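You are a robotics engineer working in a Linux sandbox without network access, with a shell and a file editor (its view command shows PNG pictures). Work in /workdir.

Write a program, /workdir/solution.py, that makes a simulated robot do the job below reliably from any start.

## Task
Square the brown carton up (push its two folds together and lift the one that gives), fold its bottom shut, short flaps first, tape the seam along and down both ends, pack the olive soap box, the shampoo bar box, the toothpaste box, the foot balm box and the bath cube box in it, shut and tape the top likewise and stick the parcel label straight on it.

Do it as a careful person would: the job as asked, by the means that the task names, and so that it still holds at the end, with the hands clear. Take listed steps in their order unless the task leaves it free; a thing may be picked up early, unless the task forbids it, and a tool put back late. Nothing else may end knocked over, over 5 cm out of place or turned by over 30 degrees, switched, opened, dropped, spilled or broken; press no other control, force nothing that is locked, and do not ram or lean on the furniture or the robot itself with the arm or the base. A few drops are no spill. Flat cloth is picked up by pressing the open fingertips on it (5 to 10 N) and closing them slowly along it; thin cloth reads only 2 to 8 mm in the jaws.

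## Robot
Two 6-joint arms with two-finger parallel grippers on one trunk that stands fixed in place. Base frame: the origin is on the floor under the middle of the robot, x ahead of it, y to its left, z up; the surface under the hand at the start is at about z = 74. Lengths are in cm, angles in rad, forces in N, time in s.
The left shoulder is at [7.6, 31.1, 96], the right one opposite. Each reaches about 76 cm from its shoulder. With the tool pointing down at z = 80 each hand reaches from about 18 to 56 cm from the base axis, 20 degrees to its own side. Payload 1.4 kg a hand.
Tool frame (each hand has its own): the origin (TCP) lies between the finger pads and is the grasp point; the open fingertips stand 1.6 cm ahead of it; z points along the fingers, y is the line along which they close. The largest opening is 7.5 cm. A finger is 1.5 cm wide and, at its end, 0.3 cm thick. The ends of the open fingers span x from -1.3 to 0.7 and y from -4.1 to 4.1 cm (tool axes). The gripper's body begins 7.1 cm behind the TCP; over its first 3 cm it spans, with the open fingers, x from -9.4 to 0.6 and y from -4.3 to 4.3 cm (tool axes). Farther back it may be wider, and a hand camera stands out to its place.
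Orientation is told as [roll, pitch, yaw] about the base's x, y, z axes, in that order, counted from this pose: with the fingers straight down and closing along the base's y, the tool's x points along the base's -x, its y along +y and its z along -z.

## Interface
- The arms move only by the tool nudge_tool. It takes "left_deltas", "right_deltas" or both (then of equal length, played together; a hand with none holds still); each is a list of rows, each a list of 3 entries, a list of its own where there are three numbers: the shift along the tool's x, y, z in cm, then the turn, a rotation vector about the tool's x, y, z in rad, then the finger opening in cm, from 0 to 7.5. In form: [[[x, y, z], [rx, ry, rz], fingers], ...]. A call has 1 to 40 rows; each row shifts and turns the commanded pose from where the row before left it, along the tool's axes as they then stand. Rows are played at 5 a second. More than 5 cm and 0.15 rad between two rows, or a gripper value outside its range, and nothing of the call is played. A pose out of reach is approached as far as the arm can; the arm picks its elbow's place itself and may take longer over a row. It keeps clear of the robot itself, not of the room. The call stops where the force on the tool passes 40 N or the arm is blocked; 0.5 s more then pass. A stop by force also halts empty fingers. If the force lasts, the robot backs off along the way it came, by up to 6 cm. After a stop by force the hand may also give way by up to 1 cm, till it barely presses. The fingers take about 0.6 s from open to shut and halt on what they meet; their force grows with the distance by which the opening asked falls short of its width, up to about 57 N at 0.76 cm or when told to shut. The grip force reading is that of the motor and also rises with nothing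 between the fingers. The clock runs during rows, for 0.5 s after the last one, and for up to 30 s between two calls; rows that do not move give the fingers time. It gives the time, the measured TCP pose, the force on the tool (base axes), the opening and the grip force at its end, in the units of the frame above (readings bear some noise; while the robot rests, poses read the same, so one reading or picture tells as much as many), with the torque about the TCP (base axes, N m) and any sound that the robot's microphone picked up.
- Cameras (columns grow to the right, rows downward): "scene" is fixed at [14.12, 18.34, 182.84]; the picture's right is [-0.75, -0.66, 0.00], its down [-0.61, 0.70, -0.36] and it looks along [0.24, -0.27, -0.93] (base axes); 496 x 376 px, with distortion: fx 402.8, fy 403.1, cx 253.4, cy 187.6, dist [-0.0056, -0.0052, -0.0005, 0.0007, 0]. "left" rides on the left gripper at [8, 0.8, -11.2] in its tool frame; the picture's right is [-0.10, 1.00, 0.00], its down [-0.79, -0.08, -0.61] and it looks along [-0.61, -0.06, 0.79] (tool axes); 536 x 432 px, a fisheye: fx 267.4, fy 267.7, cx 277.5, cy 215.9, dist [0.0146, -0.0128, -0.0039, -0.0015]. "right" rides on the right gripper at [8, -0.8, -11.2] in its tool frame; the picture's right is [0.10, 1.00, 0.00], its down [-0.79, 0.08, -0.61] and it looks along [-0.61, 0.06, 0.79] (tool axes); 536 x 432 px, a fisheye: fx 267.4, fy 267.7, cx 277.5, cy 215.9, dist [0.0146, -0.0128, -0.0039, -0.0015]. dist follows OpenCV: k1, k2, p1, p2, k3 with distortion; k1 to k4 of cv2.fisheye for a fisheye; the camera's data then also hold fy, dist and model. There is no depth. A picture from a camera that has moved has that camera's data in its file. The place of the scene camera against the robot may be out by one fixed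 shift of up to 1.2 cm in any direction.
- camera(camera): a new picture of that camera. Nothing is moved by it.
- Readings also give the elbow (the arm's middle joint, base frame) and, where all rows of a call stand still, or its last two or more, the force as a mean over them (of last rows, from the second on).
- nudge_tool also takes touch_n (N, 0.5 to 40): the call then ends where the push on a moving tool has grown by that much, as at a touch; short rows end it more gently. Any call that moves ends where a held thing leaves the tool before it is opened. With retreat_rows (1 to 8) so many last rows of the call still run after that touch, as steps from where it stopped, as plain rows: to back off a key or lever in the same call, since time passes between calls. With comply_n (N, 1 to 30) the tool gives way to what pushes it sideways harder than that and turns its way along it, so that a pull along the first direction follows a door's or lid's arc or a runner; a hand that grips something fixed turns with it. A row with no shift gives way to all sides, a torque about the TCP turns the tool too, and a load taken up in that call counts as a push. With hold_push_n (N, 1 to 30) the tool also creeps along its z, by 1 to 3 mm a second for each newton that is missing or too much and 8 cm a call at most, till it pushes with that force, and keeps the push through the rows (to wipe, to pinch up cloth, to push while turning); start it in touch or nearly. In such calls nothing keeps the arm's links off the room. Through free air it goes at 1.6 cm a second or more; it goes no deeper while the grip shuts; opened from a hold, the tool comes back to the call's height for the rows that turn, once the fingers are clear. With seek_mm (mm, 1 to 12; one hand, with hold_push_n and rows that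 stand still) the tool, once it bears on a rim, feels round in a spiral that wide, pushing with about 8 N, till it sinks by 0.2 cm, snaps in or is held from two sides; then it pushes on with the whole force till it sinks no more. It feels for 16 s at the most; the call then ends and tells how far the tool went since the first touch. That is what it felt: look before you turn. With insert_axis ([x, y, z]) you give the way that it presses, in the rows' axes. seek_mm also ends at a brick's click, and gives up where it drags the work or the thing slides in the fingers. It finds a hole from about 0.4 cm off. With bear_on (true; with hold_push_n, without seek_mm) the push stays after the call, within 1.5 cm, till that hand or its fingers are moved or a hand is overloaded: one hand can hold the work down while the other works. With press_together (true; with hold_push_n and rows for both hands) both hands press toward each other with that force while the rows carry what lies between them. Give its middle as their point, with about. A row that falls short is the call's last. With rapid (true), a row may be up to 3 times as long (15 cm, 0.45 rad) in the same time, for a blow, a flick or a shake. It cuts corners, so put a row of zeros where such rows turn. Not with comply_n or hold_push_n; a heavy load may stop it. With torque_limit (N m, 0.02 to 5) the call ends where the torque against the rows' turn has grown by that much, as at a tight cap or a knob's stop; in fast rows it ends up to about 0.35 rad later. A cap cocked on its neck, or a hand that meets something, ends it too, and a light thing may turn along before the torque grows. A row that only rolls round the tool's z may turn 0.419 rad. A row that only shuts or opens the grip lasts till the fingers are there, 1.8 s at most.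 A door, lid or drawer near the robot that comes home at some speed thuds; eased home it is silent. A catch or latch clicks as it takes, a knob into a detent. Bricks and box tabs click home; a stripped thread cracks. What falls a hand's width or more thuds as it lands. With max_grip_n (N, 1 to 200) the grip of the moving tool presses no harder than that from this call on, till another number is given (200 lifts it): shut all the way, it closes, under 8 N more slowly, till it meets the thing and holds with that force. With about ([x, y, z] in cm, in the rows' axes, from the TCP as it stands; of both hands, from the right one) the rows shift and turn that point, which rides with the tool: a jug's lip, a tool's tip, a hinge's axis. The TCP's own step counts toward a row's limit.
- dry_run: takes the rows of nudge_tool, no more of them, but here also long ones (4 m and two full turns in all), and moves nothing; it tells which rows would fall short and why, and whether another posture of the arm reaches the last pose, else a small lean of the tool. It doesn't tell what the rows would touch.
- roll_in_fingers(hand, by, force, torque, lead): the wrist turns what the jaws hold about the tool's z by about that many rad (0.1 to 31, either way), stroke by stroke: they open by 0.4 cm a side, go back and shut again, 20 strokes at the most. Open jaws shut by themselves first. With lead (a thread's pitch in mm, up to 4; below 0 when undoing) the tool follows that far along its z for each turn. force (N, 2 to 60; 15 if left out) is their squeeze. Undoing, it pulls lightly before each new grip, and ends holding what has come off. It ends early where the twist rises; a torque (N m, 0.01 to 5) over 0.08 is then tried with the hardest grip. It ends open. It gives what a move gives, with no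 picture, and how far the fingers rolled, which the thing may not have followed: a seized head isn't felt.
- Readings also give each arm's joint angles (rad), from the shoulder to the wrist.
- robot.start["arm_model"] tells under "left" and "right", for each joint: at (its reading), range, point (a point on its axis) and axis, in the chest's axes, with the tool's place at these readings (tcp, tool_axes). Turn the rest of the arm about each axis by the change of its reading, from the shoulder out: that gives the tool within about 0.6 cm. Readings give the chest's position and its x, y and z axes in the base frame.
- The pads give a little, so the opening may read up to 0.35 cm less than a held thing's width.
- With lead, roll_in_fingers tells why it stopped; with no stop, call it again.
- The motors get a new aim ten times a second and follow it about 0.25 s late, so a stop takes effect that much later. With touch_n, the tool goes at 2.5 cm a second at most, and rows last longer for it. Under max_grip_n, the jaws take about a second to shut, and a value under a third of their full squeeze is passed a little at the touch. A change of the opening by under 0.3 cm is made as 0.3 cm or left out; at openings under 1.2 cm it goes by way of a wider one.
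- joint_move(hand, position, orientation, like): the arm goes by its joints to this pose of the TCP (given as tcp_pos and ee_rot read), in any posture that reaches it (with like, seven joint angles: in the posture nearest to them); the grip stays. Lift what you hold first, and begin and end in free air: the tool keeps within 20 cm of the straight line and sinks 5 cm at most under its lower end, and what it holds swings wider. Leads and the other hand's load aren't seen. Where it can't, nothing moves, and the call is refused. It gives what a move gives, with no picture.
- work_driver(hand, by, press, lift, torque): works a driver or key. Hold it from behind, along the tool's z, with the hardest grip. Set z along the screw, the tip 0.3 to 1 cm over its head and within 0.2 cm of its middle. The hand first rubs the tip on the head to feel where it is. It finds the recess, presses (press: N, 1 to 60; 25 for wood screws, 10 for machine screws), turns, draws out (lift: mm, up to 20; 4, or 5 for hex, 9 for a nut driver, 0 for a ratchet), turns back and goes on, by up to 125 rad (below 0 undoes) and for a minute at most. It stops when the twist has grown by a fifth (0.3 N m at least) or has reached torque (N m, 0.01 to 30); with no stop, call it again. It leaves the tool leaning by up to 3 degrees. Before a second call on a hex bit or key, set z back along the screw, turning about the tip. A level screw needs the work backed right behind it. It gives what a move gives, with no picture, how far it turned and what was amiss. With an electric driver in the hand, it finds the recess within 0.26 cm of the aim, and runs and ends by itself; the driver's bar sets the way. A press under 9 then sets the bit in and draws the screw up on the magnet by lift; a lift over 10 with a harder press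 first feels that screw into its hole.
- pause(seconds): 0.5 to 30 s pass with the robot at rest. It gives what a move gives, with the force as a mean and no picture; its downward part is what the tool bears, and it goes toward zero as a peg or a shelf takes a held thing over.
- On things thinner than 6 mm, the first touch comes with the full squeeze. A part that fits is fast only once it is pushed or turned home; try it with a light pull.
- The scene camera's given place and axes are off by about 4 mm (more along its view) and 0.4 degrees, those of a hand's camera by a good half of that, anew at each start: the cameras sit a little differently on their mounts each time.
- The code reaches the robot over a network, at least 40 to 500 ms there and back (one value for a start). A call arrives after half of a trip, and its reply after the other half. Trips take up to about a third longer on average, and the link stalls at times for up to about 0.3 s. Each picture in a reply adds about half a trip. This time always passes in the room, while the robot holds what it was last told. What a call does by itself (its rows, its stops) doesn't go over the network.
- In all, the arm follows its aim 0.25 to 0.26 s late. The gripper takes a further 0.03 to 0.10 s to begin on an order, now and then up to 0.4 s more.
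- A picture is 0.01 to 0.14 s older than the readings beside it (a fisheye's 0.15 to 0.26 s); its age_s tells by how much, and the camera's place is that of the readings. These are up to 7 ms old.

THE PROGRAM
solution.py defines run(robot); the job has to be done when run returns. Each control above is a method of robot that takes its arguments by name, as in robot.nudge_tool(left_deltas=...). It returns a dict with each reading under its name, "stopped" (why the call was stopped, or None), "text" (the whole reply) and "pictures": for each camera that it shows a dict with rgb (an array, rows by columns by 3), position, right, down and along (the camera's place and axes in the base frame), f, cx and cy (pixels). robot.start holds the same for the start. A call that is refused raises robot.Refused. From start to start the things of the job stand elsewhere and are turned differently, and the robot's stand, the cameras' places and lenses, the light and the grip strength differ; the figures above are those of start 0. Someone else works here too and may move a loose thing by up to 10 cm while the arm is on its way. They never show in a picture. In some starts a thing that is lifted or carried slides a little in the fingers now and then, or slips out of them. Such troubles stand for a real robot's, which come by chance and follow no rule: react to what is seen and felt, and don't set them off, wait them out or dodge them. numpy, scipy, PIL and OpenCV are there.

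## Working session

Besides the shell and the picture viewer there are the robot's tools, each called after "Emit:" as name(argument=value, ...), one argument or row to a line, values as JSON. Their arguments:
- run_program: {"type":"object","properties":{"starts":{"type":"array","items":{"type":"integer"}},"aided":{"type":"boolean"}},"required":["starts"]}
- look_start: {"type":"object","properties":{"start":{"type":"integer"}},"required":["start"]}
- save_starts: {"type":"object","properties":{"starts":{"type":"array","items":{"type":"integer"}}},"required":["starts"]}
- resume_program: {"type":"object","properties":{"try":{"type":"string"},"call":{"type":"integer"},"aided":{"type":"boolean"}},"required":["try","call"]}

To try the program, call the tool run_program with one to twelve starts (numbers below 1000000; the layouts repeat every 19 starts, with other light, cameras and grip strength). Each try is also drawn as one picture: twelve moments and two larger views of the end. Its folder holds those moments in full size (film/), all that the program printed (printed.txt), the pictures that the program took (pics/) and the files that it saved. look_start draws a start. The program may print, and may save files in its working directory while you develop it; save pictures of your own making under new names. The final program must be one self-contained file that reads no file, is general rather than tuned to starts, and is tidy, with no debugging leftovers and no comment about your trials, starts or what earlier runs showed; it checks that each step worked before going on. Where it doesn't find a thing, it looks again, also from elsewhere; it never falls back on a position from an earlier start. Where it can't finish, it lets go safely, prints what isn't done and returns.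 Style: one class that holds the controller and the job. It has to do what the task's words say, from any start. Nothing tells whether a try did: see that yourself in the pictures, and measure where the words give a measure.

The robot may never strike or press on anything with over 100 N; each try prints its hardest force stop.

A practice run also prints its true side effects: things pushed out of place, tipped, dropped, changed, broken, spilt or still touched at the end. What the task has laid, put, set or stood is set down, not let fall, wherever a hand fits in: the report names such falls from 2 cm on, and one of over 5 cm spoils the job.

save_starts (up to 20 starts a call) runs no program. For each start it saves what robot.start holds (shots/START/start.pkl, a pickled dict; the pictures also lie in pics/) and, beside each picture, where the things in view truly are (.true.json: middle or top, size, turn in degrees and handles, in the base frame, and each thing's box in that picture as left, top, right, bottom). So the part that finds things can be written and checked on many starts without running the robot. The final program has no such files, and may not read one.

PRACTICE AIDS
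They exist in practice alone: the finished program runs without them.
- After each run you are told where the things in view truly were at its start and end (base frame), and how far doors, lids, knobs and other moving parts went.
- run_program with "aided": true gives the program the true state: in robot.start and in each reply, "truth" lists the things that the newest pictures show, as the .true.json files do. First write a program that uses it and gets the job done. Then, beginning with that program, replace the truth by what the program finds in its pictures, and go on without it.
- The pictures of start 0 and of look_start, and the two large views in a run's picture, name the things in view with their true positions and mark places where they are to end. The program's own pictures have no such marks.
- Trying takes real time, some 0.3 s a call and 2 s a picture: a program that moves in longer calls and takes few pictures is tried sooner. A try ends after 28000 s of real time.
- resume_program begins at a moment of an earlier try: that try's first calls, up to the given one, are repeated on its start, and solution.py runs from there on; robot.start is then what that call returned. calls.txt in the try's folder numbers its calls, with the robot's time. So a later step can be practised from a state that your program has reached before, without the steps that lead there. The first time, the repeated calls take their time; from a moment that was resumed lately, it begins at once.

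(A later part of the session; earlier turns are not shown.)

```bash
cd /workdir; cat src/c_motion.py
```

```text
class CartonPacker:
    """The controller of the two arms, and the job."""

    def __init__(self, robot):
        self.robot = robot
        self.last = robot.start
        self.random = np.random.default_rng(1)
        self.held = {hand: None for hand in SIDE}
        self.offsets = {hand: np.zeros(6) for hand in SIDE}  # true less read joint angles
        self.scene_error = np.zeros(3)  # the shift and turn that put the scene camera's things where they are
        self.aim, self.sent = {}, {}
        for hand in SIDE:
            self.take_up(hand, float(self.last[hand + "_finger_gap"]))
        self.blocks = {"robot": [Block(np.array([0.0, 0.0, 80.0]), np.eye(3), np.array([16.0, 40.0, 10.0])),
                                 Block(np.array([-7.0, 0.0, 140.0]), np.eye(3), np.array([5.0, 5.0, 50.0]))]}
        self.start_job()

    # ---------------------------------------------------------------- moving the arms

    def read_joints(self, hand):
        R = Rotation.from_euler("xyz", self.last[hand + "_ee_rot"]).as_matrix() @ TOOL_DOWN
        return inverse_kinematics(hand, np.array(self.last[hand + "_tcp_pos"], float), R)[0]

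    def pose(self, hand):
        """The tool's pose, as far as it is known."""
        return chain(hand, self.read_joints(hand) + self.offsets[hand])[2:]

    def point(self, hand, at=TIP):
        p, R = self.pose(hand)
        return p + R @ at

    def opening(self, hand):
        return float(self.last[hand + "_finger_gap"])

    def take_up(self, hand, gap):
        """Go on from where the hand stands."""
        self.aim[hand] = Aim(*self.pose(hand), gap, np.zeros(3), TIP)
        self.sent[hand] = self.command(hand, self.aim[hand])

    def command(self, hand, aim):
        """The pose to ask for, so that the soft joints give the aim under its push and the held weight."""
        load, q, torque = self.held[hand], inverse_kinematics(hand, aim.p, aim.R)[0], np.zeros(6)
        if aim.push is not None and np.any(aim.push):
            torque += joint_torques(hand, q, aim.p + aim.R @ (TIP if aim.at is None else aim.at), aim.push)
        if load:
            torque += joint_torques(hand, q, aim.p + aim.R @ load.centre, load.weight * UP)
        if torque.any():
            torque *= min(1.0, MOST_LEAD / max(np.linalg.norm(chain(hand, q + torque / STIFFNESS)[2] - aim.p), 1.0))
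        return chain(hand, q + torque / STIFFNESS - self.offsets[hand])[2:]

    def felt(self, hand, at=TIP):
        """The force that the tool puts on things at its point `at`, from how far the joints have given."""
        p, R = self.pose(hand)
        q = inverse_kinematics(hand, p, R)[0]
        torque = (inverse_kinematics(hand, *self.sent[hand])[0] - self.read_joints(hand)) * STIFFNESS
        load = self.held[hand]
        if load:
            torque -= joint_torques(hand, q, p + R @ load.centre, load.weight * UP)
        trust = 1 / np.array([50.0, 50.0, 50.0, 8.0, 8.0, 8.0])
        levers = joint_torques(hand, q, p + R @ at, np.eye(3))
        return np.linalg.lstsq(levers * trust[:, None], torque * trust, rcond=None)[0]

    def completed(self, hand, path):
        """The path from the present aim on, with what each aim leaves open filled in."""
        full = [self.aim[hand]]
        for aim in [path] if isinstance(path, Aim) else path:
            before = full[-1]
            full.append(Aim(before.p if aim.p is None else np.asarray(aim.p, float),
                            before.R if aim.R is None else aim.R,
                            before.gap if aim.gap is None else aim.gap,
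                            np.zeros(3) if aim.push is None else np.asarray(aim.push, float),
                            before.at if aim.at is None else aim.at))
        return full

    @staticmethod
    def between(a, b, t):
        R = blended(a.R, b.R, t)
        point = (1 - t) * (a.p + a.R @ b.at) + t * (b.p + b.R @ b.at)
        return Aim(point - R @ b.at, R, b.gap, (1 - t) * a.push + t * b.push, b.at)

    def move(self, left=None, right=None, step=3.0, turn=0.11, rest=0, **options):
        """Takes one hand or both through their aims, leg by leg together."""
        paths = {hand: self.completed(hand, path) for hand, path in (("left", left), ("right", right))
                 if path is not None}
        legs = max(len(path) for path in paths.values()) - 1
        counts = np.ones(legs, int)
        for hand, path in paths.items():
            path += [path[-1]] * (legs + 1 - len(path))
            poses = [self.sent[hand]] + [self.command(hand, aim) for aim in path[1:]]
            for k, (a, b) in enumerate(zip(poses, poses[1:])):
                size = max(np.linalg.norm(b[0] - a[0]) / step, np.linalg.norm(rotvec(a[1].T @ b[1])) / turn)
                counts[k] = max(counts[k], int(np.ceil(size - 1e-6)))
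        rows = {}
        for hand, path in paths.items():
            aims = [self.between(a, b, (k + 1) / n) for a, b, n in zip(path, path[1:], counts) for k in range(n)]
            rows[hand] = [(aim, self.command(hand, aim)) for aim in aims + [aims[-1]] * rest]
            p, R = (np.array([pose[k] for _, pose in rows[hand]]) for k in (0, 1))
            if inverse_kinematics(hand, p, R)[1].min() < -0.005 or self.joints_at(hand, aims)[:, 2].min() < 0.25:
                raise Trouble(f"the {hand} arm does not reach far enough")
        for first in range(0, int(counts.sum()) + rest, 40):
            if self.play({hand: r[first:first + 40] for hand, r in rows.items()}, options):
                return False
        return True

    def play(self, rows, options):
        """One call of the robot. Tells whether it ended early."""
        deltas = {}
        for hand, steps in rows.items():
            p, R = self.sent[hand]
            deltas[hand + "_deltas"] = []
            for aim, (next_p, next_R) in steps:
                shift, twist = R.T @ (next_p - p), rotvec(R.T @ next_R)
                shift *= min(1.0, 4.95 / max(np.linalg.norm(shift), 1e-9))
                twist *= min(1.0, 0.149 / max(np.linalg.norm(twist), 1e-9))
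                deltas[hand + "_deltas"].append([shift.tolist(), twist.tolist(), min(float(aim.gap), 7.5)])
                p, R = p + R @ shift, R @ Rotation.from_rotvec(twist).as_matrix()
            self.aim[hand], self.sent[hand] = steps[-1][0], (p, R)
        self.last = self.robot.nudge_tool(**deltas, **options)
        short = "out of reach" in self.last["text"]
        if short or self.last["stopped"]:
            for hand in rows:
                self.take_up(hand, self.aim[hand].gap)
        if short:
            raise Trouble("a move fell short: " + re.search(r".*out of reach.*", self.last["text"]).group())
        for hand in rows:
            if self.carrying[hand] and f"({hand} hand): the held thing left" in (self.last["stopped"] or ""):
                name, self.held[hand], self.carrying[hand] = self.carrying[hand][0], None, None
                self.take_up(hand, self.aim[hand].gap)
                raise Trouble(f"the {name} has slipped out of the fingers")
        return bool(self.last["stopped"])

    def wait(self, seconds):
        self.last = self.robot.pause(seconds=seconds)

    def fingers(self, hand, gap, rest=3, **options):
        self.move(**{hand: self.aim[hand]._replace(gap=gap)}, rest=rest, **options)

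    def shifted(self, hand, by, gap=None):
        """The present aim, shifted and without its push."""
        return Aim(self.aim[hand].p + by, self.aim[hand].R, gap)

    # ---------------------------------------------------------------- keeping clear of things

    def tool_balls(self, hand, gap=None):
        load = self.held[hand]
        if load:
            return np.vstack([hand_balls(self.opening(hand)), load.balls])
        return hand_balls(self.aim[hand].gap if gap is None else gap)

    def joints(self, hand):
        return inverse_kinematics(hand, self.aim[hand].p, self.aim[hand].R)[0]

    @staticmethod
    def joints_at(hand, aims):
        return inverse_kinematics(hand, np.array([aim.p for aim in aims]), np.array([aim.R for aim in aims]))[0]

    def arms_apart(self, hand, q, other_q, gap=None, other_gap=None):
        mine, my_radii = arm_balls(hand, q, self.tool_balls(hand, gap))
        its, its_radii = arm_balls(OTHER[hand], other_q, self.tool_balls(OTHER[hand], other_gap))
        squares = (dot(mine, mine)[..., :, None] + dot(its, its)[..., None, :]
                   - 2 * mine @ np.swapaxes(its, -1, -2))
        return (np.sqrt(np.maximum(squares, 0)) - my_radii[:, None] - its_radii).min((-1, -2)) - 1.5

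    def clearance(self, hand, q, gap=None, ignore=()):
        """The least distance of the arm at these joint angles from the table, the things and the robot."""
        centres, radii = arm_balls(hand, q, self.tool_balls(hand, gap))
        distance = np.full(centres.shape[:-1], 99.0) if "table" in ignore else centres[..., 2] - TABLE
        for name, blocks in self.blocks.items():
            if name not in ignore:
                for block in blocks:
                    distance = np.minimum(distance, block_distance(block, centres))
        least = (distance - radii).min(-1)
        own = np.linalg.norm(centres[..., 13:, None, :] - centres[..., None, :8, :], axis=-1)
        least = np.minimum(least, (own - radii[13:, None] - radii[:8]).min((-1, -2)) + 1.0)
        if "arm" not in ignore:
            least = np.minimum(least, self.arms_apart(hand, q, self.joints(OTHER[hand]), gap))
        return least

    def rate(self, hand, aims, ignore=(), gap=None):
        """How well the arm reaches all these aims (rad), and how clear it keeps there (cm)."""
        p, R = np.array([aim.p for aim in aims]), np.array([aim.R for aim in aims])
        q = inverse_kinematics(hand, p, R)[0]
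        reach = min(leeway(q - self.offsets[hand]).min(), 4 * (q[:, 2].min() - 0.25))
        if len(q) > 1 and np.abs(np.diff(q[:, 3:], axis=0)).max() > 2.0:
            reach = -1.0
        if reach < 0.02:
            return reach, -99.0
        if any(aim.push is not None for aim in aims):
            poses = [self.command(hand, aim) for aim in aims]
            reach = min(reach, inverse_kinematics(hand, *(np.array(x) for x in zip(*poses)))[1].min())
        return reach, self.clearance(hand, q, aims[0].gap if gap is None else gap, ignore).min()

    def ranked(self, hand, plan, options, ignore=(), need=0.3, enough=2.5, count=1):
        """The options whose aims, as `plan` gives them, cost least, are well reached and keep clear."""
        found = []
        for cost, option in options:
            if len(found) == count and -cost <= found[-1][0]:
                break
            aims = plan(hand, *option)
            reach, clear = self.rate(hand, aims, ignore)
            if reach > 0.03 and clear >= need:
                found.append((-cost - 4 * max(0.25 - reach, 0) - 0.5 * max(enough - clear, 0), option, aims))
                found = sorted(found, key=lambda f: -f[0])[:count]
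        return found

    def choose(self, hands, plan, options, what, **rules):
        """The best hand and option."""
        found = [(score, hand, option) for hand in hands
                 for score, option, _ in self.ranked(hand, plan, options, **rules)]
        if not found:
            raise NoWay(f"there is no way to {what}")
        print("   choose", what, re.sub(r"np.float64.([-0-9]+(.[0-9]{1,2})?)[0-9]*.", r"\1", str(found)))  #dbg
        return max(found, key=lambda f: f[0])[1:]

    def choose_pair(self, plan, options, what, ignore=(), count=12, **rules):
        """An option for each hand, such that the arms keep apart while they go through them together."""
        options = options if isinstance(options, dict) else dict.fromkeys(SIDE, options)
        found = {hand: [(score, option, self.joints_at(hand, aims), aims[0].gap) for score, option, aims in
                        self.ranked(hand, plan, options[hand], (*ignore, "arm"), count=count, **rules)] for hand in SIDE}
        best, best_score = None, -np.inf
        for left, right in itertools.product(found["left"], found["right"]):
            if left[0] + right[0] > best_score:
                apart = self.arms_apart("left", left[2], right[2], left[3], right[3]).min()
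                score = left[0] + right[0] - 0.5 * max(2.0 - apart, 0)
                if apart > 0 and score > best_score:
                    best, best_score = {"left": left[1], "right": right[1]}, score
        if not best:
            raise NoWay(f"there is no way to {what}")
        print("   pair", what, round(best_score, 2), best, [F(self.rate(h, plan(h, *best[h]), (*ignore, "arm")), 2) for h in SIDE])  #dbg
        return best

    def route(self, hand, goal, gap, ignore):
        """Joint angles of a free way from where the arm is to the goal."""
        start = self.joints(hand)
        at_ends = self.clearance(hand, np.array([start, goal]), gap, ignore)

        def line(a, b):
            return np.linspace(a, b, int(np.abs(b - a).max() / 0.04) + 2)

        def free(a, b):
            q = line(a, b)
            off = np.abs(q[:, None] - np.array([start, goal])).max(-1)
            need = np.minimum(3.0, (at_ends - 0.3 + 4 * off).min(-1))
            return bool(np.all(self.clearance(hand, q, gap, ignore) >= need))

        if free(start, goal):
            return line(start, goal)
        usual = np.array([[-1.6, -0.9, 0.3, -9, 0.3, -9], [1.3, 1.2, 2.4, 9, 2.8, 9], start, goal])
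        low = np.maximum(LIMITS[:, 0] + self.offsets[hand] + 0.05, usual.min(0))
        high = np.minimum(LIMITS[:, 1] + self.offsets[hand] - 0.05, usual.max(0) + 0.15)
        trees = [[(start, None)], [(goal, None)]]
        for k in range(1500):
            tree, facing = trees[k % 2], trees[1 - k % 2]
            target = self.random.uniform(low, high)
            if k % 4 < 2:
                near = tree[self.random.integers(len(tree))][0]
                target = np.clip(near + self.random.normal([0, -0.25, -0.1, 0.1, 0, 0], 0.25), low, high)
            parent = min(tree, key=lambda node: np.linalg.norm(node[0] - target))
            q = parent[0] + (target - parent[0]) * min(1.0, 0.7 / np.linalg.norm(target - parent[0]))
            if not free(parent[0], q):
                continue
            tree.append((q, parent))
            across = min(facing, key=lambda node: np.linalg.norm(node[0] - q))
            if free(q, across[0]):
                halves = []
                for node in (tree[-1], across)[::1 if k % 2 == 0 else -1]:
                    halves.append([])
                    while node:
                        halves[-1].append(node[0])
                        node = node[1]
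                way = np.vstack([line(a, b)[:-1] for a, b in itertools.pairwise(halves[0][::-1] + halves[1])] + [goal])
                for _ in range(30):
                    a, b = sorted(self.random.integers(len(way), size=2))
                    if b > a + 2 and free(way[a], way[b]):
                        way = np.vstack([way[:a], line(way[a], way[b]), way[b + 1:]])
                return way
        raise Trouble(f"the {hand} arm finds no free way")

    def paced(self, hand, way, count=None):
        """So many joint angles along a way that the tool goes evenly, a row each."""
        p, R = chain(hand, way)[2:]
        turns = np.linalg.norm(rotvec(np.swapaxes(R[:-1], 1, 2) @ R[1:]), axis=1)
        sizes = np.maximum.reduce([np.linalg.norm(np.diff(p, axis=0), axis=1) / 3.8, turns / 0.125,
                                   np.abs(np.diff(way, axis=0)).max(1) / 0.2])
        gone = np.concatenate([[0], np.cumsum(sizes + 1e-6)])
        marks = np.linspace(0, gone[-1], (count or int(gone[-1]) + 1) + 1)[1:]
        return np.column_stack([np.interp(marks, gone, angles) for angles in way.T])

    def travel(self, left=None, right=None, ignore=(), rest=0):
        """Takes one hand or both through free air to their aims."""
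        aims = {hand: self.completed(hand, aim)[-1] for hand, aim in (("left", left), ("right", right))
                if aim is not None}
        goals = {}
        for hand, aim in aims.items():
            goals[hand] = inverse_kinematics(hand, aim.p, aim.R)[0]
            if leeway(goals[hand] - self.offsets[hand]) < 0 or goals[hand][2] < 0.25:
                raise Trouble(f"the {hand} arm does not reach far enough")
        gaps = {hand: max(aim.gap, self.aim[hand].gap) for hand, aim in aims.items()}
        both = len(aims) == 2
        ways = {hand: self.route(hand, goals[hand], gaps[hand], tuple(ignore) + ("arm",) * both) for hand in aims}
        count = max(len(self.paced(hand, way)) for hand, way in ways.items())
        ways = {hand: self.paced(hand, way, count) for hand, way in ways.items()}
        if both:
            apart = self.arms_apart("left", ways["left"], ways["right"])
            if apart.min() < min(3.0, apart[0] - 0.3, apart[-1] - 0.3):
                order = sorted(aims, key=lambda h: -self.arms_apart(h, goals[h], self.joints(OTHER[h])))
                for hand in order:
                    self.travel(**{hand: aims[hand]}, ignore=ignore, rest=rest)
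                return
        paths = {hand: [Aim(p, R, aims[hand].gap, None, np.zeros(3)) for p, R in zip(*chain(hand, way)[2:])]
                 for hand, way in ways.items()}
        if not self.move(**paths, step=4.9, turn=0.148, rest=rest):
            raise Trouble("an arm met something on its way")

    def park(self, *hands):
        away = [hand for hand in hands or SIDE if np.abs(self.joints(hand) - PARKED).max() > 0.1]
        if away:
            self.travel(**{hand: Aim(*chain(hand, PARKED)[2:]) for hand in away})
```

```bash
cd /workdir; cat src/f_flaps.py src/y_job.py
```

```text
    # ---------------------------------------------------------------- shutting and taping

    def at_flap(self, k, posture, bent, push=0.0, off=0.0, along=0.0):
        """The aim that has the shut fingertips on the outside of a flap that is bent in so far."""
        spin, lean, sweep = posture
        crease, out = side_of(self.carton, k)
        flap = flap_of(self.carton, k, bent).R
        lean = min(lean, np.interp(bent, [10, 90], [80, 25]) if k % 2 else 171 - bent)
        R = tilted(spin, lean, sweep * np.interp(bent, [60, 130], [1, 0.3]), -out)
        radius = 5.6 if k % 2 else 6.3
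        edge = TIP + np.array([0.75, 0.3, 0.0]) * np.clip(-5 * flap[:, 0] @ R, -1, 1)
        spot = crease + radius * flap[:, 2] + (0.2 + off) * flap[:, 0] + along * self.seam()[1]
        return fingertip(spot, R, 0.0, -push * flap[:, 0], edge)

    def folding(self, angles):
        """Flaps that go through these angles, for each side its own, as obstacles that give way to the fingertips."""
        ways = [[flap_of(self.carton, k, bent) for bent in way] for k, way in angles.items()]
        return [Block(np.array([[flap.centre - 2.0 * flap.R[:, 0]] for flap in way]),
                      np.array([flap.R for flap in way]), way[0].half) for way in ways]

    def shut_short_flaps(self, **last):
        """Pushes the short flaps in and creases them, each hand to its last angle."""
        tube, sides = self.carton, self.ends(self.carton)

        def way(hand, count):
            return np.minimum(np.linspace(0, max(last.values()), count), last[hand])

        def plan(hand, *posture):
            return [self.at_flap(sides[hand], posture, 0, 0, 3.0),
                    *(self.at_flap(sides[hand], posture, bent, 4.5) for bent in way(hand, 6))]

        self.blocks["short flaps"] = self.folding({sides[hand]: [0, *way(hand, 6)] for hand in SIDE})
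        try:
            chosen = self.choose_pair(plan, FLAP_POSTURES, "fold the short flaps", ("carton", "walls", *BOXES),
                                      need=1.0, enough=2.0, count=20)
        finally:
            self.note(tube)

        def both(steps):
            return {hand: [self.at_flap(sides[hand], chosen[hand], *step) for step in steps(hand)] for hand in SIDE}

        self.travel(**both(lambda hand: [(0, 0, 3.0)]))
        self.move(**both(lambda hand: [(bent, min(4.5, bent / 5)) for bent in way(hand, 12)]), step=1.3)
        self.dbg("pushed", *SIDE)  #dbg
        self.wait(10)
        self.move(**both(lambda hand: [(last[hand] - back, 0, off) for back, off in
                                       ((12, 0), (30, 0), (45, 0), (58, 0), (60, 2))]), step=2.0)
        flaps = {sides[hand]: 0.75 * (last[hand] - 25) for hand in SIDE}
        self.note(tube._replace(flaps=tuple(flaps.get(k, 0) for k in range(4))))

    def pin_short_flap(self):
        """Presses the right short flap onto the boxes, hard enough to hold the carton still. Gives the way back."""
        top, d, across = self.seam()

        def plan(_, *posture):
            return [fingertip(top + along * d - 2.3 * across + z * UP, tilted(*posture, d), 0.0, -push * UP)
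                    for along, z, push in ((-13, 6, 0), (-8.6, 4, 0), (-8.6, 0, 8), (-8.6, -1.2, 22))]

        self.blocks["long flaps"] += [flap_of(self.carton, self.ends(self.carton, 1)["left"], bent) for bent in (25, 50, 70, 90)]
        options = choices(graded(range(0, 360, 15)), graded(range(-20, 21, 10), 10, 100), graded(range(-20, 21, 10), 0, 50))
        aims = plan("right", *self.choose(["right"], plan, options, "hold the short flap down",
                                          ignore=("carton", "walls", "short flaps", *BOXES), enough=1.5)[1])
        self.travel(right=aims[0])
        self.move(right=aims[1:], step=1.5)
        self.dbg("pinned", "right")  #dbg
        return aims[1::-1]

    def slipperiness(self, hand, k, along, posture):
        """How readily the fingertips slide on a long flap that they push, for the way the arm gives."""
        aim, flap = self.at_flap(k, posture, 15, 0, 0, along), flap_of(self.carton, k, 15).R
        q = inverse_kinematics(hand, aim.p, aim.R)[0]
        levers = joint_torques(hand, q, aim.p + aim.R @ aim.at, flap[:, [2, 0]])
        give = levers.T @ (levers / STIFFNESS[:, None])
        steadiness = np.linalg.eigvalsh(np.linalg.pinv(give) + 1.25 * np.array([[0, 1], [1, 0]]))[0]
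        return max(1.8 - steadiness, 0) + 5 * abs(give[0, 1])

    def shut_long_flaps(self):
        """Pushes the long flaps in: together, or the far one first while a short flap that stands up is held down."""
        tube, sides = self.carton, self.ends(self.carton, 1)
        steps = [(0, 0, 3.0), (0, 0, 0), (6, 2, 0), (12, 5, 0), *((bent, 8.5, 0) for bent in range(20, 91, 10)), (90, 16, 0)]
        back = [(75, 0, 0), (55, 0, 0), (45, 0, 2)]

        def aims(hand, option, part):
            return [self.at_flap(sides[hand], option[1], *step, option[0]) for step in part]

        def plan(hand, *option):
            return aims(hand, option, steps[:1] + steps[1::2])

        def push(hands, alongs):
            self.blocks["long flaps"] = self.folding({sides[hand]: [0] + [s[0] for s in steps[1::2]] for hand in hands})
            postures = choices(graded(range(0, 360, 20)), graded(range(40, 81, 10)), graded(range(-60, 61, 15), 0, 150))
            options = {hand: sorted((cost + self.slipperiness(hand, sides[hand], *option), option)
                                    for cost, option in choices(alongs, postures)) for hand in hands}
            rules = dict(ignore=("carton", "walls", "short flaps", *BOXES), enough=2.0)
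            try:
                if len(hands) == 2:
                    chosen = self.choose_pair(plan, options, "fold the long flaps", need=1.0, count=30, **rules)
                else:
                    chosen = dict([self.choose(hands, plan, options[hands[0]], "fold a long flap", **rules)])
            finally:
                self.note(self.carton)
            print("      slip", [F(self.slipperiness(h, sides[h], *o), 2) for h, o in chosen.items()])  #dbg
            print("      lead", [F(np.linalg.norm(self.command(h, aims(h, o, steps[-1:])[0])[0] - aims(h, o, steps[-1:])[0].p)) for h, o in chosen.items()])  #dbg
            self.travel(**{hand: aims(hand, option, steps[:1]) for hand, option in chosen.items()})
            for part in (steps[1:4], steps[4:6], steps[6:9], steps[9:]):
                self.move(**{hand: aims(hand, option, part) for hand, option in chosen.items()}, step=1.5)
                self.dbg("pushed", *chosen)  #dbg
            return chosen

        if tube.shut:
            away = self.pin_short_flap()
            chosen = push(["left"], graded((-5, -3.5), -5, 5))
            self.note(tube._replace(flaps=tuple(0 if k == sides["right"] else 90 for k in range(4))))
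            self.move(right=away, step=2.5)
            chosen.update(push(["right"], graded((-5, -3.5, -2), chosen["left"][0], 5)))
        else:
            chosen = push(SIDE, graded((0,)))
        self.wait(2)
        self.move(**{hand: aims(hand, option, back) for hand, option in chosen.items()}, step=2.0)
        self.note(tube._replace(flaps=(90, 50, 90, 50)))

    def seam(self):
        """The middle of the shut carton's top, the way along the seam toward the left, and the way across it."""
        d = self.carton.R[:, 0] * np.sign(self.carton.R[1, 0])
        return self.carton.centre + (HINGE[1] + CARD / 2) * UP, d, np.cross(d, UP)

    def hold_seam(self):
        """Presses both long flaps down with the left hand's two fingers."""
        top, d, _ = self.seam()

        def plan(hand, slant):
            return [fingertip(top + 7.5 * d + z * UP, leaning(-d, slant, d), gap, -push * UP, np.array([0.4, 0.0, 1.6]))
                    for z, gap, push in ((9, 7.5, 0), (4.5, 7.5, 0), (2.8, 6.6, 8), (0.1, 5.6, 16))]

        option = self.choose(["left"], plan, choices(graded(range(0, 51, 10), 30, 40)), "hold the flaps down",
                             ignore=CARTON)[1]
        aims = plan("left", *option)
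        self.travel(left=aims[0], ignore=("carton",))
        self.move(left=aims[1:], step=1.2, rest=2)
        self.note(self.carton._replace(flaps=(90, 90, 90, 90)))

    def roller(self, along, height, lean, forward=0.0, down=0.0, aside=0.0):
        """The aim that has the gun's roller there at the seam, its handle leaning forward, with that push."""
        top, d, across = self.seam()
        R = turned(d, 3.5) @ turned(across, -lean) @ np.column_stack([-UP, -d, -across])
        spot = top + along * d + height * UP + (aside + self.roller_offset) * across
        return self.gun_aim(spot - R @ GUN_ROLLER, R)._replace(push=forward * d - down * UP)

    def roll(self, *steps, step=1.5):
        """Takes the roller through these steps. Gives where it is then read: along the seam and over the top."""
        self.move(right=[self.roller(*s) for s in steps], step=step, turn=0.08)
        self.dbg_roller(steps[-1])  #dbg
        top, d, _ = self.seam()
        off = self.point("right", self.aim["right"].at) - top
        return off @ d, off[2]

    def side_hold(self):
        """Aims for the left hand to press on the carton's top from the side, out of the gun's way."""
        top, d, across = self.seam()

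        def plan(hand, along, spin, lean, sweep):
            R = tilted(spin, lean, sweep, -across)
            return [fingertip(top + along * d + 6.3 * across + z * UP, R, 0.0, -push * UP)
                    for z, push in ((3, 0), (0, 16))]

        later = self.joints_at("right", [self.roller(*s) for s in ((-2, 1.2, -5), (4, 1.2, 20), (10, 1.2, 42),
                                                                  (13, -6, 50), (19, -6, 35))])
        options = choices(graded((-3, 0, 3), 0, 20), graded(range(0, 360, 45)), graded(range(0, 46, 15), 30, 100),
                          graded(range(-45, 46, 15), 0, 100))
        found = self.ranked("left", plan, options, (*CARTON, "arm"), count=60)
        if not found:
            raise Trouble("there is no way to hold the carton for the tape")
        return max(found, key=lambda f: f[0] + min(2.5, self.arms_apart(
            "right", later, self.joints_at("left", f[2])[1], None, 0.0).min()))[2]

    def tape(self):
        """Lays one strip up the right end, along the seam and down the left end, and pulls it off there."""
        d = self.seam()[1]
        end, leg = LONG + CARD + 1.2, 7.0
        self.roller_offset = 0.0
        steady = self.side_hold()
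        self.travel(right=self.roller(-end - 3.5, 4, 8))
        self.hold_seam()
        self.dbg("hold", "left")  #dbg
        self.roll((-8, 4, -5), step=2.5)
        self.dbg_pictures()  #dbg
        _, level = self.roll((-8, 3.5, -5, 0, 0, -5.5), (-8, 1.2, -5, 0, 3, -5.5))
        self.roll((-8, level + 2, -5, 0, 0, -5.5), (-end - 3.5, level + 2, 6), (-end - 3.5, level - leg, -5), step=2.0)
        wall, _ = self.roll((-end, level - leg, -5), (-end, level - leg, -5, 4.5))
        self.dbg_pictures()  #dbg
        _, z = self.roll((wall, level - leg, -5, 7), (wall, level - 3.3, -5, 7, -1))
        self.roll((wall, 2 * level - 5.3 - z, -5, 6.5, -1))
        self.roll((wall, level - 2, -5, 0.8))
        for over in (0.7, 1.4, 2.1):
            along, z = self.roll((wall, level + over, -5, 0.5, -0.5), (wall + 2, level + over, -5, 0, -0.5))
            if along > wall + 1.4:
                break
        else:
            raise Trouble("the roller does not get onto the carton")
        self.roll((along, level, -5, 0.3, 2), (along, level, -5, 0.5, 9))
        self.roll((wall + 9.5, level, -5, 1.5, 12))
        self.dbg_pictures()  #dbg
        self.move(left=self.shifted("left", 3 * UP + 1 * d))
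        self.travel(left=steady[0]._replace(gap=0.0))
        self.move(left=steady[1], step=1.2)
        self.dbg("steady", "left")  #dbg
        far = wall + 2 * end
        self.roll((far - 10, level, 20, 1.5, 10), (far - 5.5, level, 42, 1, 9), step=2.0)
        self.dbg_pictures()  #dbg
        _, level = self.roll((far - 4, level, 50, 1, 7.5))
        for along in np.arange(far - 2.4, far + 3.5, 0.8):
            wall, z = self.roll((along, level, 50, 1, 7))
            if z < level - 1.2:
                break
        else:
            raise Trouble("the roller does not get off the carton")
        self.roll((wall, z, 50), (wall, level - 2.6, 50))
        wall, _ = self.roll((wall - 1.5, level - 2.6, 50, -3, 0.8))
        self.roll((wall, level - 2.4, 50, -5, 0.8), (wall, level - leg - 0.6, 50, -5, 1))
        self.dbg_pictures()  #dbg
        self.roll((wall, level - leg, 50), (wall + 1.5, level - leg, 40))
        for out in (3, 5, 7, 9, 11):
            self.roll((wall + out, level - leg + 0.3 * out, 30))
            if "snap" in self.last["text"]:
                break
        self.move(left=steady[0])

    # ---------------------------------------------------------------- the job

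    def withdraw(self):
        """Sets down what the hands carry, lets go of all else and takes the hands away."""
        for hand in SIDE:
            self.take_up(hand, self.aim[hand].gap)
            if self.carrying[hand] and self.opening(hand) < 1.2 and self.carrying[hand][0] != "label":
                self.held[hand] = self.carrying[hand] = None
        for hand in SIDE:
            if not self.carrying[hand] and np.abs(self.joints(hand) - PARKED).max() > 0.1:
                self.fingers(hand, 7.5 if self.opening(hand) > 1.2 else 3.0)
                back = [self.shifted(hand, by) for by in (2 * UP - 4 * self.aim[hand].R[:, 2], 5 * UP)]
                back = [aim for aim in back if self.rate(hand, [aim])[0] > 0.02]
                if back:
                    self.move(**{hand: back[0]}, step=1.5)
        for hand in SIDE:
            if self.carrying[hand] and self.carrying[hand][0] == "gun":
                self.lay_gun(self.poses["gun"])
            elif self.carrying[hand] and self.carrying[hand][0] in BOXES:
                self.put_aside(hand, self.carrying[hand][0])
        self.park()

    def look_over(self):
        """Finds the carton and the loose things anew."""
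        self.park()
        view = self.look("scene")
        for name in ("gun", *BOXES):
            if name not in self.packed:
                self.locate(name, view)
        if self.carton.shear < 10:
            self.locate("flat", view)
        else:
            self.see_carton(*tumbled(self.carton), flaps=25)

    def make_room(self):
        self.ready_gun()
        self.clear_site(wait=True)
        self.place_flat()
        self.clear_site()

    def open_carton(self):
        """Squares the carton up and stands it on the site with its bottom flaps on top."""
        for _ in range(8):
            tube, (place, yaw) = self.carton, self.site("fold")
            if tube.R[2, 2] > 0.5:
                if abs(tube.shear - 90) < 4:
                    return
                self.shear_square(place, yaw)
            elif tube.shear > 22:
                self.stand_up(place, yaw + 12)
            else:
                self.place_flat()
                self.square_up()
            self.park()
            self.see_carton(tube)
        raise Trouble("the carton does not stay square")

    def bring_to(self, name):
        for _ in range(3):
            if self.is_at(name):
                return
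            tube = self.carton
            self.swing_round(*self.site(name))
            self.park()
            self.see_carton(tube)

    def fold_shut(self):
        """Folds the flaps at the upper end, the short ones first."""
        for more in (0, 5, 8):
            self.bring_to("fold")
            if self.carton.shut:
                self.shut_short_flaps(left=152 + more, right=108)
            else:
                self.shut_short_flaps(left=152 + more, right=152 + more)
            self.park()
            self.see_carton()
            self.bring_to("tape")
            self.shut_long_flaps()
            self.park()
            if min(self.see_carton(flaps=20).flaps[1::2]) > 30:
                return
        raise Trouble("the long flaps do not go down")

    def tape_shut(self):
        """Tapes the seam at the upper end."""
        self.locate("gun")
        self.ready_gun()
        self.take_gun()
        self.tape()
        self.park("left")
        self.lay_gun(self.poses["gun"])
        self.park()
        if min(self.see_carton(flaps=20).flaps[1::2]) < 75:
            raise Trouble("the tape does not hold the flaps")
        self.dbg_inspect()  #dbg

    def turn_over(self):
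        """Stands the carton on its taped bottom."""
        if not self.carton.shut:
            self.note(self.carton._replace(R=self.carton.R * [1, -1, -1], shear=90.0, shut=True, flaps=(0, 0, 0, 0)))
        for _ in range(5):
            if self.carton.R[2, 2] > 0.5:
                return
            if self.carton.R[2, 2] < -0.5:
                self.tip_over()
            else:
                self.stand_up(*self.site("pack"))
            self.park()
            self.see_carton(*tumbled(self.carton))
        raise Trouble("the carton does not come to stand on its bottom")

    def pack_boxes(self):
        self.clear_site()
        self.bring_to("pack")
        for name in PLACES:
            if name not in self.packed:
                try:
                    self.pack(name)
                except NoWay:
                    self.fetch(name)
                    self.pack(name)
                self.packed.append(name)
                self.dbg_packed()  #dbg

    def stick_label(self):
        self.press_label(self.fetch_label())
        self.park()
        self.dbg_inspect()  #dbg
```

```bash
cd /workdir; cat src/d_see.py
```

```text
    # ---------------------------------------------------------------- seeing

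    def look(self, camera):
        """A new picture, with the camera where it is known to be."""
        picture = self.robot.camera(camera=camera)["pictures"][camera]
        balls = []
        for hand in SIDE:
            tool = self.tool_balls(hand, self.opening(hand))
            centres, radii = arm_balls(hand, self.read_joints(hand) + self.offsets[hand],
                                       tool[tool[:, 0] < 1] if hand == camera else tool)
            balls.append(np.column_stack([centres, radii + (0.25 if hand == camera else 1.5)]))
        view = developed(picture, np.vstack(balls))
        if camera == "scene":
            turn, shift = self.scene_shift(self.scene_error)
        else:
            (read_p, read_R), (p, R) = chain(camera, self.read_joints(camera))[2:], self.pose(camera)
            turn, shift = R @ read_R.T, p - R @ read_R.T @ read_p
        return view._replace(position=turn @ view.position + shift, R=turn @ view.R)

    @staticmethod
    def scene_shift(error):
        turn, middle = turned(UP, error[2]), 45 * AHEAD
        return turn, middle - turn @ middle + [*error[:2], 0]

    def screens(self, *but):
        """What may hide a thing or be taken for it."""
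        names = ("feeder", "leaflet", "gun", "toothpaste box", "walls", "short flaps", "long flaps")
        return [PLATE] + [block for name in names if name not in but for block in self.blocks.get(name, ())]

    def set_pose(self, name, pose):
        self.poses[name] = np.array(pose, float)
        if name == "flat":
            u = heading(pose[2])
            self.note(on_table(Tube(np.array([*pose[:2], 0.0]), np.column_stack([u, UP, np.cross(u, UP)]), 2.0, False,
                                    (0, 0, 0, 0))))
        else:
            self.blocks[name] = moved(bulk_of(name), *pose)

    def refine(self, name, view, pose, wide=1.0):
        """Fits a thing's edges to a picture, from this pose on. Tells whether they lie on edges there."""
        parts = [("white", [SHEET])] if name == "leaflet" else looks_of(name)
        colours, blocks = zip(*((colour, block) for colour, blocks in parts for block in blocks))
        screens = self.screens(name, *(CARTON if name == "flat" else ()))
        for spread in wide * np.array([(0.5, 0.5, 5 / wide), (0.25, 0.25, 3 / wide)]):
            pose, _, support, count = fit_edges(lambda v: (view, moved(blocks, *v)), colours, pose, spread, screens, rounds=3)
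        self.dbg_found(name, view, count, support, pose)  #dbg
        shown = min(in_sight(view, outline(moved(blocks, *pose)), [PLATE]).mean() for _, blocks in parts)
        if support < (0.4 if name == "leaflet" else 0.65) or shown < 0.25:
            return False
        if name in self.poses and name not in ("gun", "feeder"):
            period = 90 if name in BOXES and BOXES[name][0] < 6 else 180
            pose[2] = self.poses[name][2] + wrapped(pose[2] - self.poses[name][2], period)
        self.set_pose(name, pose)
        return True

    def find(self, name, view, near=None, reach=16):
        """Looks for a thing on the table in a picture, all over or near a place. Tells whether it is there."""
        parts, screens = looks_of(name), self.screens(name, *(CARTON if name == "flat" else ()))
        yaws = {"gun": range(-120, 91, 10), "feeder": range(-90, 91, 10), "leaflet": range(-70, 71, 5),
                "flat": range(-175, 0, 5)}.get(name, range(0, 180, 10))
        askew = {"leaflet": 22, "feeder": 75}.get(name, 180)
        middle, reach = ((45, -10), 64) if near is None else (near, reach)
        score, *pose = search(view, parts, np.array(middle, float), reach, yaws, screens, askew)
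        if np.hypot(*np.subtract(pose[:2], middle)) > 2:
            score, *pose = search(view, parts, np.array(pose[:2]), 5, yaws, screens, askew)
        self.score = score  #dbg
        if name == "leaflet":
            return score > 0.15 and self.refine(name, view, pose, 4.0)
        least = 0.55 if name == "gun" else 0.42 if name in BOXES and not view.lens[3] else 0.28
        return score > least and self.refine(name, view, pose)

    def confirm(self, name, camera):
        """Takes a last look at a thing before the hand goes for it."""
        before, view = self.poses[name], self.look(camera)
        if not (self.refine(name, view, before, 1.6) or self.find(name, view, before[:2], 12)):
            raise Trouble(f"the {name} is not where it was")
        if np.linalg.norm((self.poses[name] - before) * [1, 1, 0.1]) > 4:
            raise Trouble(f"the {name} has been moved")

    def locate(self, name, view=None):
        """Finds a thing with the scene camera, or else with the hands' cameras."""
        if view is None:
            self.park()
            view = self.look("scene")
        if name in self.poses and self.find(name, view, self.poses[name][:2], 12) or self.find(name, view):
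            return
        spots = [(38, -55), (55, -48), (20, -55), (60, -30), (42, -10), (24, 5), (62, 0), (28, 28), (55, 25), (42, 45)]
        likely = self.poses.get(name, (42, 25) if name in BOXES else (44, -48))[:2]
        for spot in sorted([likely, *spots], key=lambda spot: np.hypot(*np.subtract(spot, likely))):
            hand = "left" if spot[1] > 0 else "right"
            if self.look_at(hand, np.array([*spot, TABLE]), 34) and self.find(name, self.look(hand), spot, 22):
                return
        raise Trouble(f"the {name} is not to be seen")

    def look_at(self, hand, target, far, spins=range(0, 360, 30), face=UP):
        """Brings a hand's camera to look at a point on a face of something. Tells whether there is a way to."""
        sight = heading(25 if face[2] else 39) @ [[0, 0, 1], [-1, 0, 0], [0, 0, 0]]

        def axes(*posture):
            return tilted(*posture, unit((target - SHOULDERS[hand]) * [1, 1, 0]))

        def plan(_, *posture):
            return [fingertip(target - far * axes(*posture) @ sight, axes(*posture), 7.5, None, CAMERA)]

        options = choices(graded(spins), graded(range(-30, 61, 15), 10, 100), graded(range(-50, 51, 25), 0, 100))
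        options = [(cost, posture) for cost, posture in options if -axes(*posture) @ sight @ face > 0.5 + 0.1 * face[2]]
        found = self.ranked(hand, plan, options, need=2.0, enough=4.0)
        if found:
            self.travel(**{hand: found[0][2][0]}, rest=2)
        return bool(found)

    def survey(self):
        """Finds all things, and how the arms and the scene camera are out."""
        self.park()
        view = self.look("scene")
        names = ("leaflet", "feeder", "gun", "flat", *BOXES)
        missing = [name for name in names if not self.find(name, view)]
        if "flat" in missing:
            self.locate("flat", view)
        self.calibrate([name for name in names if name not in missing and name != "leaflet"])
        view = self.look("scene")
        for name in names[1:]:
            self.locate(name, view)
        self.table = table_outline(view, [pose[:2] for pose in self.poses.values()])
        grid = np.array([(x, y, TABLE + 1.5) for x in range(22, 63, 3) for y in range(-5, 56, 3)])
        self.spots = grid[in_sight(view, grid, [PLATE])]

    def calibrate(self, names):
        """Looks at the things from several postures with each hand, and works out the offsets of its joints."""
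        parts = [(colour, block) for name in names if name != "flat" for colour, blocks in looks_of(name)
                 for block in moved(blocks, *self.poses[name])] + [("card", block) for block in panels(self.carton)]
        colours, blocks = zip(*parts)
        sightings, errors = [], np.zeros(15)

        def misses(values):
            turn, shift = self.scene_shift(values[12:])
            out = [values / np.array([0.045] * 12 + [0.8, 0.8, 0.4])]
            for hand, offsets in zip(SIDE, values[:12].reshape(2, 6)):
                out.append((chain(hand, WORKING + offsets)[2] - chain(hand, WORKING)[2]) / 0.5)
            for hand, q, seen_p, seen_R, weight in sightings:
                p, R = chain(hand, q + values[:12].reshape(2, 6)[list(SIDE).index(hand)])[2:]
                miss = weight @ [*p - turn @ seen_p - shift, *np.degrees(rotvec(R @ (turn @ seen_R).T))]
                out.append(miss / (1 + miss @ miss / 16) ** 0.4)
            return np.concatenate(out)

        for hand in SIDE:
            middle = np.array([*self.carton.centre[:2], TABLE]) + 7 * SIDE[hand] * np.array([0, 1, 0])
            for spins, aside, far in (((180,), (0, 0), 28), ((90, 105, 120), (5, 6), 25), ((75, 90, 105), (-4, -4), 31),
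                                      ((180, 165, 195), (6, 10), 24), ((270, 255, 240), (3, -3), 27),
                                      ((240, 225, 210), (-5, 8), 31), ((180, 150, 210), (12, 22 + 8 * SIDE[hand]), 32)):
                if not self.look_at(hand, middle + [aside[0], aside[1] * SIDE[hand], 0], far, spins):
                    continue
                view, (p, R), (turn, shift) = self.look(hand), self.pose(hand), self.scene_shift(errors[12:])

                def model(values):
                    twist = turn.T @ cv2.Rodrigues(np.radians(values[3:]))[0]
                    tcp = (p + values[:3] - shift) @ turn
                    balls = np.column_stack([tcp + (view.balls[:, :3] - p) @ twist.T, view.balls[:, 3]])
                    return view._replace(position=tcp + twist @ (view.position - p), R=twist @ view.R, balls=balls), blocks

                fit = fit_edges(model, colours, np.zeros(6), [1.0] * 3 + [3.5] * 3, [PLATE], folds=0.3, rounds=7)
                print("   calibrate", hand, F(fit.values), F(fit.support, 2), fit.count)  #dbg
                if fit.support > 0.6 and fit.count > 80:
                    spread = fit.covariance + np.diag([0.12] * 3 + [0.25] * 3) ** 2
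                    sightings.append((hand, self.read_joints(hand), (p + fit.values[:3] - shift) @ turn,
                                      turn.T @ cv2.Rodrigues(np.radians(fit.values[3:]))[0] @ R,
                                      np.linalg.inv(np.linalg.cholesky(spread))))
                    errors = least_squares(misses, errors).x
                    self.offsets, self.scene_error = dict(zip(SIDE, errors[:12].reshape(2, 6))), errors[12:]
                    for each in SIDE:
                        self.aim[each] = Aim(*self.pose(each), self.aim[each].gap, np.zeros(3), TIP)
            self.park(hand)
        print("   offsets", F(np.degrees(errors[:12])), "scene", F(errors[12:], 2), "misses", F(np.linalg.norm(misses(errors)[21:].reshape(-1, 6), axis=1)))  #dbg

    def see_carton(self, *others, flaps=12.0):
        """Finds the carton about where and as it is taken to be, or else as one of these other shapes."""
        view, expected = self.look("scene"), self.carton
        screens = self.screens(*CARTON, "toothpaste box")
        evidence = card_evidence(view, screens + [b for name in BOXES for b in self.blocks.get(name, ())])
        _, tube, fit = self.fit_carton(view, evidence, screens, [expected], range(-12, 13, 4), 6, flaps)
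        first = self.carton_agrees(view, evidence, tube)
        if first < 0.9 or fit.support < 0.7:
            found = [self.fit_carton(view, evidence, screens, [shape], range(-90, 90, 6), 25, flaps)
                     for shape in (expected, *others)]
            _, tube, fit = max(found, key=lambda f: f[0])
        self.dbg_carton(view, expected, tube, fit, first, self.carton_agrees(view, evidence, tube))  #dbg
        if self.carton_agrees(view, evidence, tube) < 0.8:
            raise Trouble("the carton is not in a shape that can be made out")
        self.note(tube)
        self.table = table_outline(view, self.table[:, 0])
        return tube

    @staticmethod
    def carton_agrees(view, evidence, tube):
        """The share of the carton's picture, as seen or as modelled, in which the two agree."""
        mask = shadow_of(view, panels(tube)) > 0
        regions = ndimage.label(ndimage.binary_opening(evidence > 0.1))[0]
        seen = np.isin(regions, regions[mask]) & (regions > 0)
        hull = cv2.fillConvexPoly(np.uint8(mask), cv2.convexHull(np.int32(project(view, corners(panels(tube))))), 1)
        seen &= mask | (hull == 0)
        mask &= evidence != 0
        return (mask & seen).sum() / max((mask | seen).sum(), 1)

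    @staticmethod
    def fit_carton(view, evidence, screens, shapes, turns, reach, flaps):
        """The best fit of the carton's shapes, turned by any of these angles and shifted by up to `reach`."""
        def changed(tube, x=0.0, y=0.0, turn=0.0, shear=0.0, *bends):
            return on_table(tube._replace(centre=tube.centre + [x, y, 0], R=turned(UP, turn) @ tube.R, shear=tube.shear + shear,
                                          flaps=tuple(np.add(tube.flaps, bends or 0))))

        loose = not shapes[0].shut and max(shapes[0].flaps) < 60
        shears = [s for s in range(-24, 25, 8) if 0 < shapes[0].shear + s < 140] if loose else [0]
        _, tube = max((match_carton(view, evidence, changed(shape, 0, 0, turn, shear), reach)
                       for shape in shapes for turn in turns for shear in shears), key=lambda found: found[0])
        for scale in (1.0, 0.5):
            spread = scale * np.array([0.6, 0.6, 3.0, 5.0 if loose else 2.5 - 2.4 * tube.shut, *[flaps] * 4])
            fit = fit_edges(lambda v: (view, panels(changed(tube, *v))), ["card"] * 12, np.zeros(8), spread, screens, rounds=3)
            tube = changed(tube, *fit.values)
        return float((evidence * shadow_of(view, panels(tube))).sum()), tube, fit
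```

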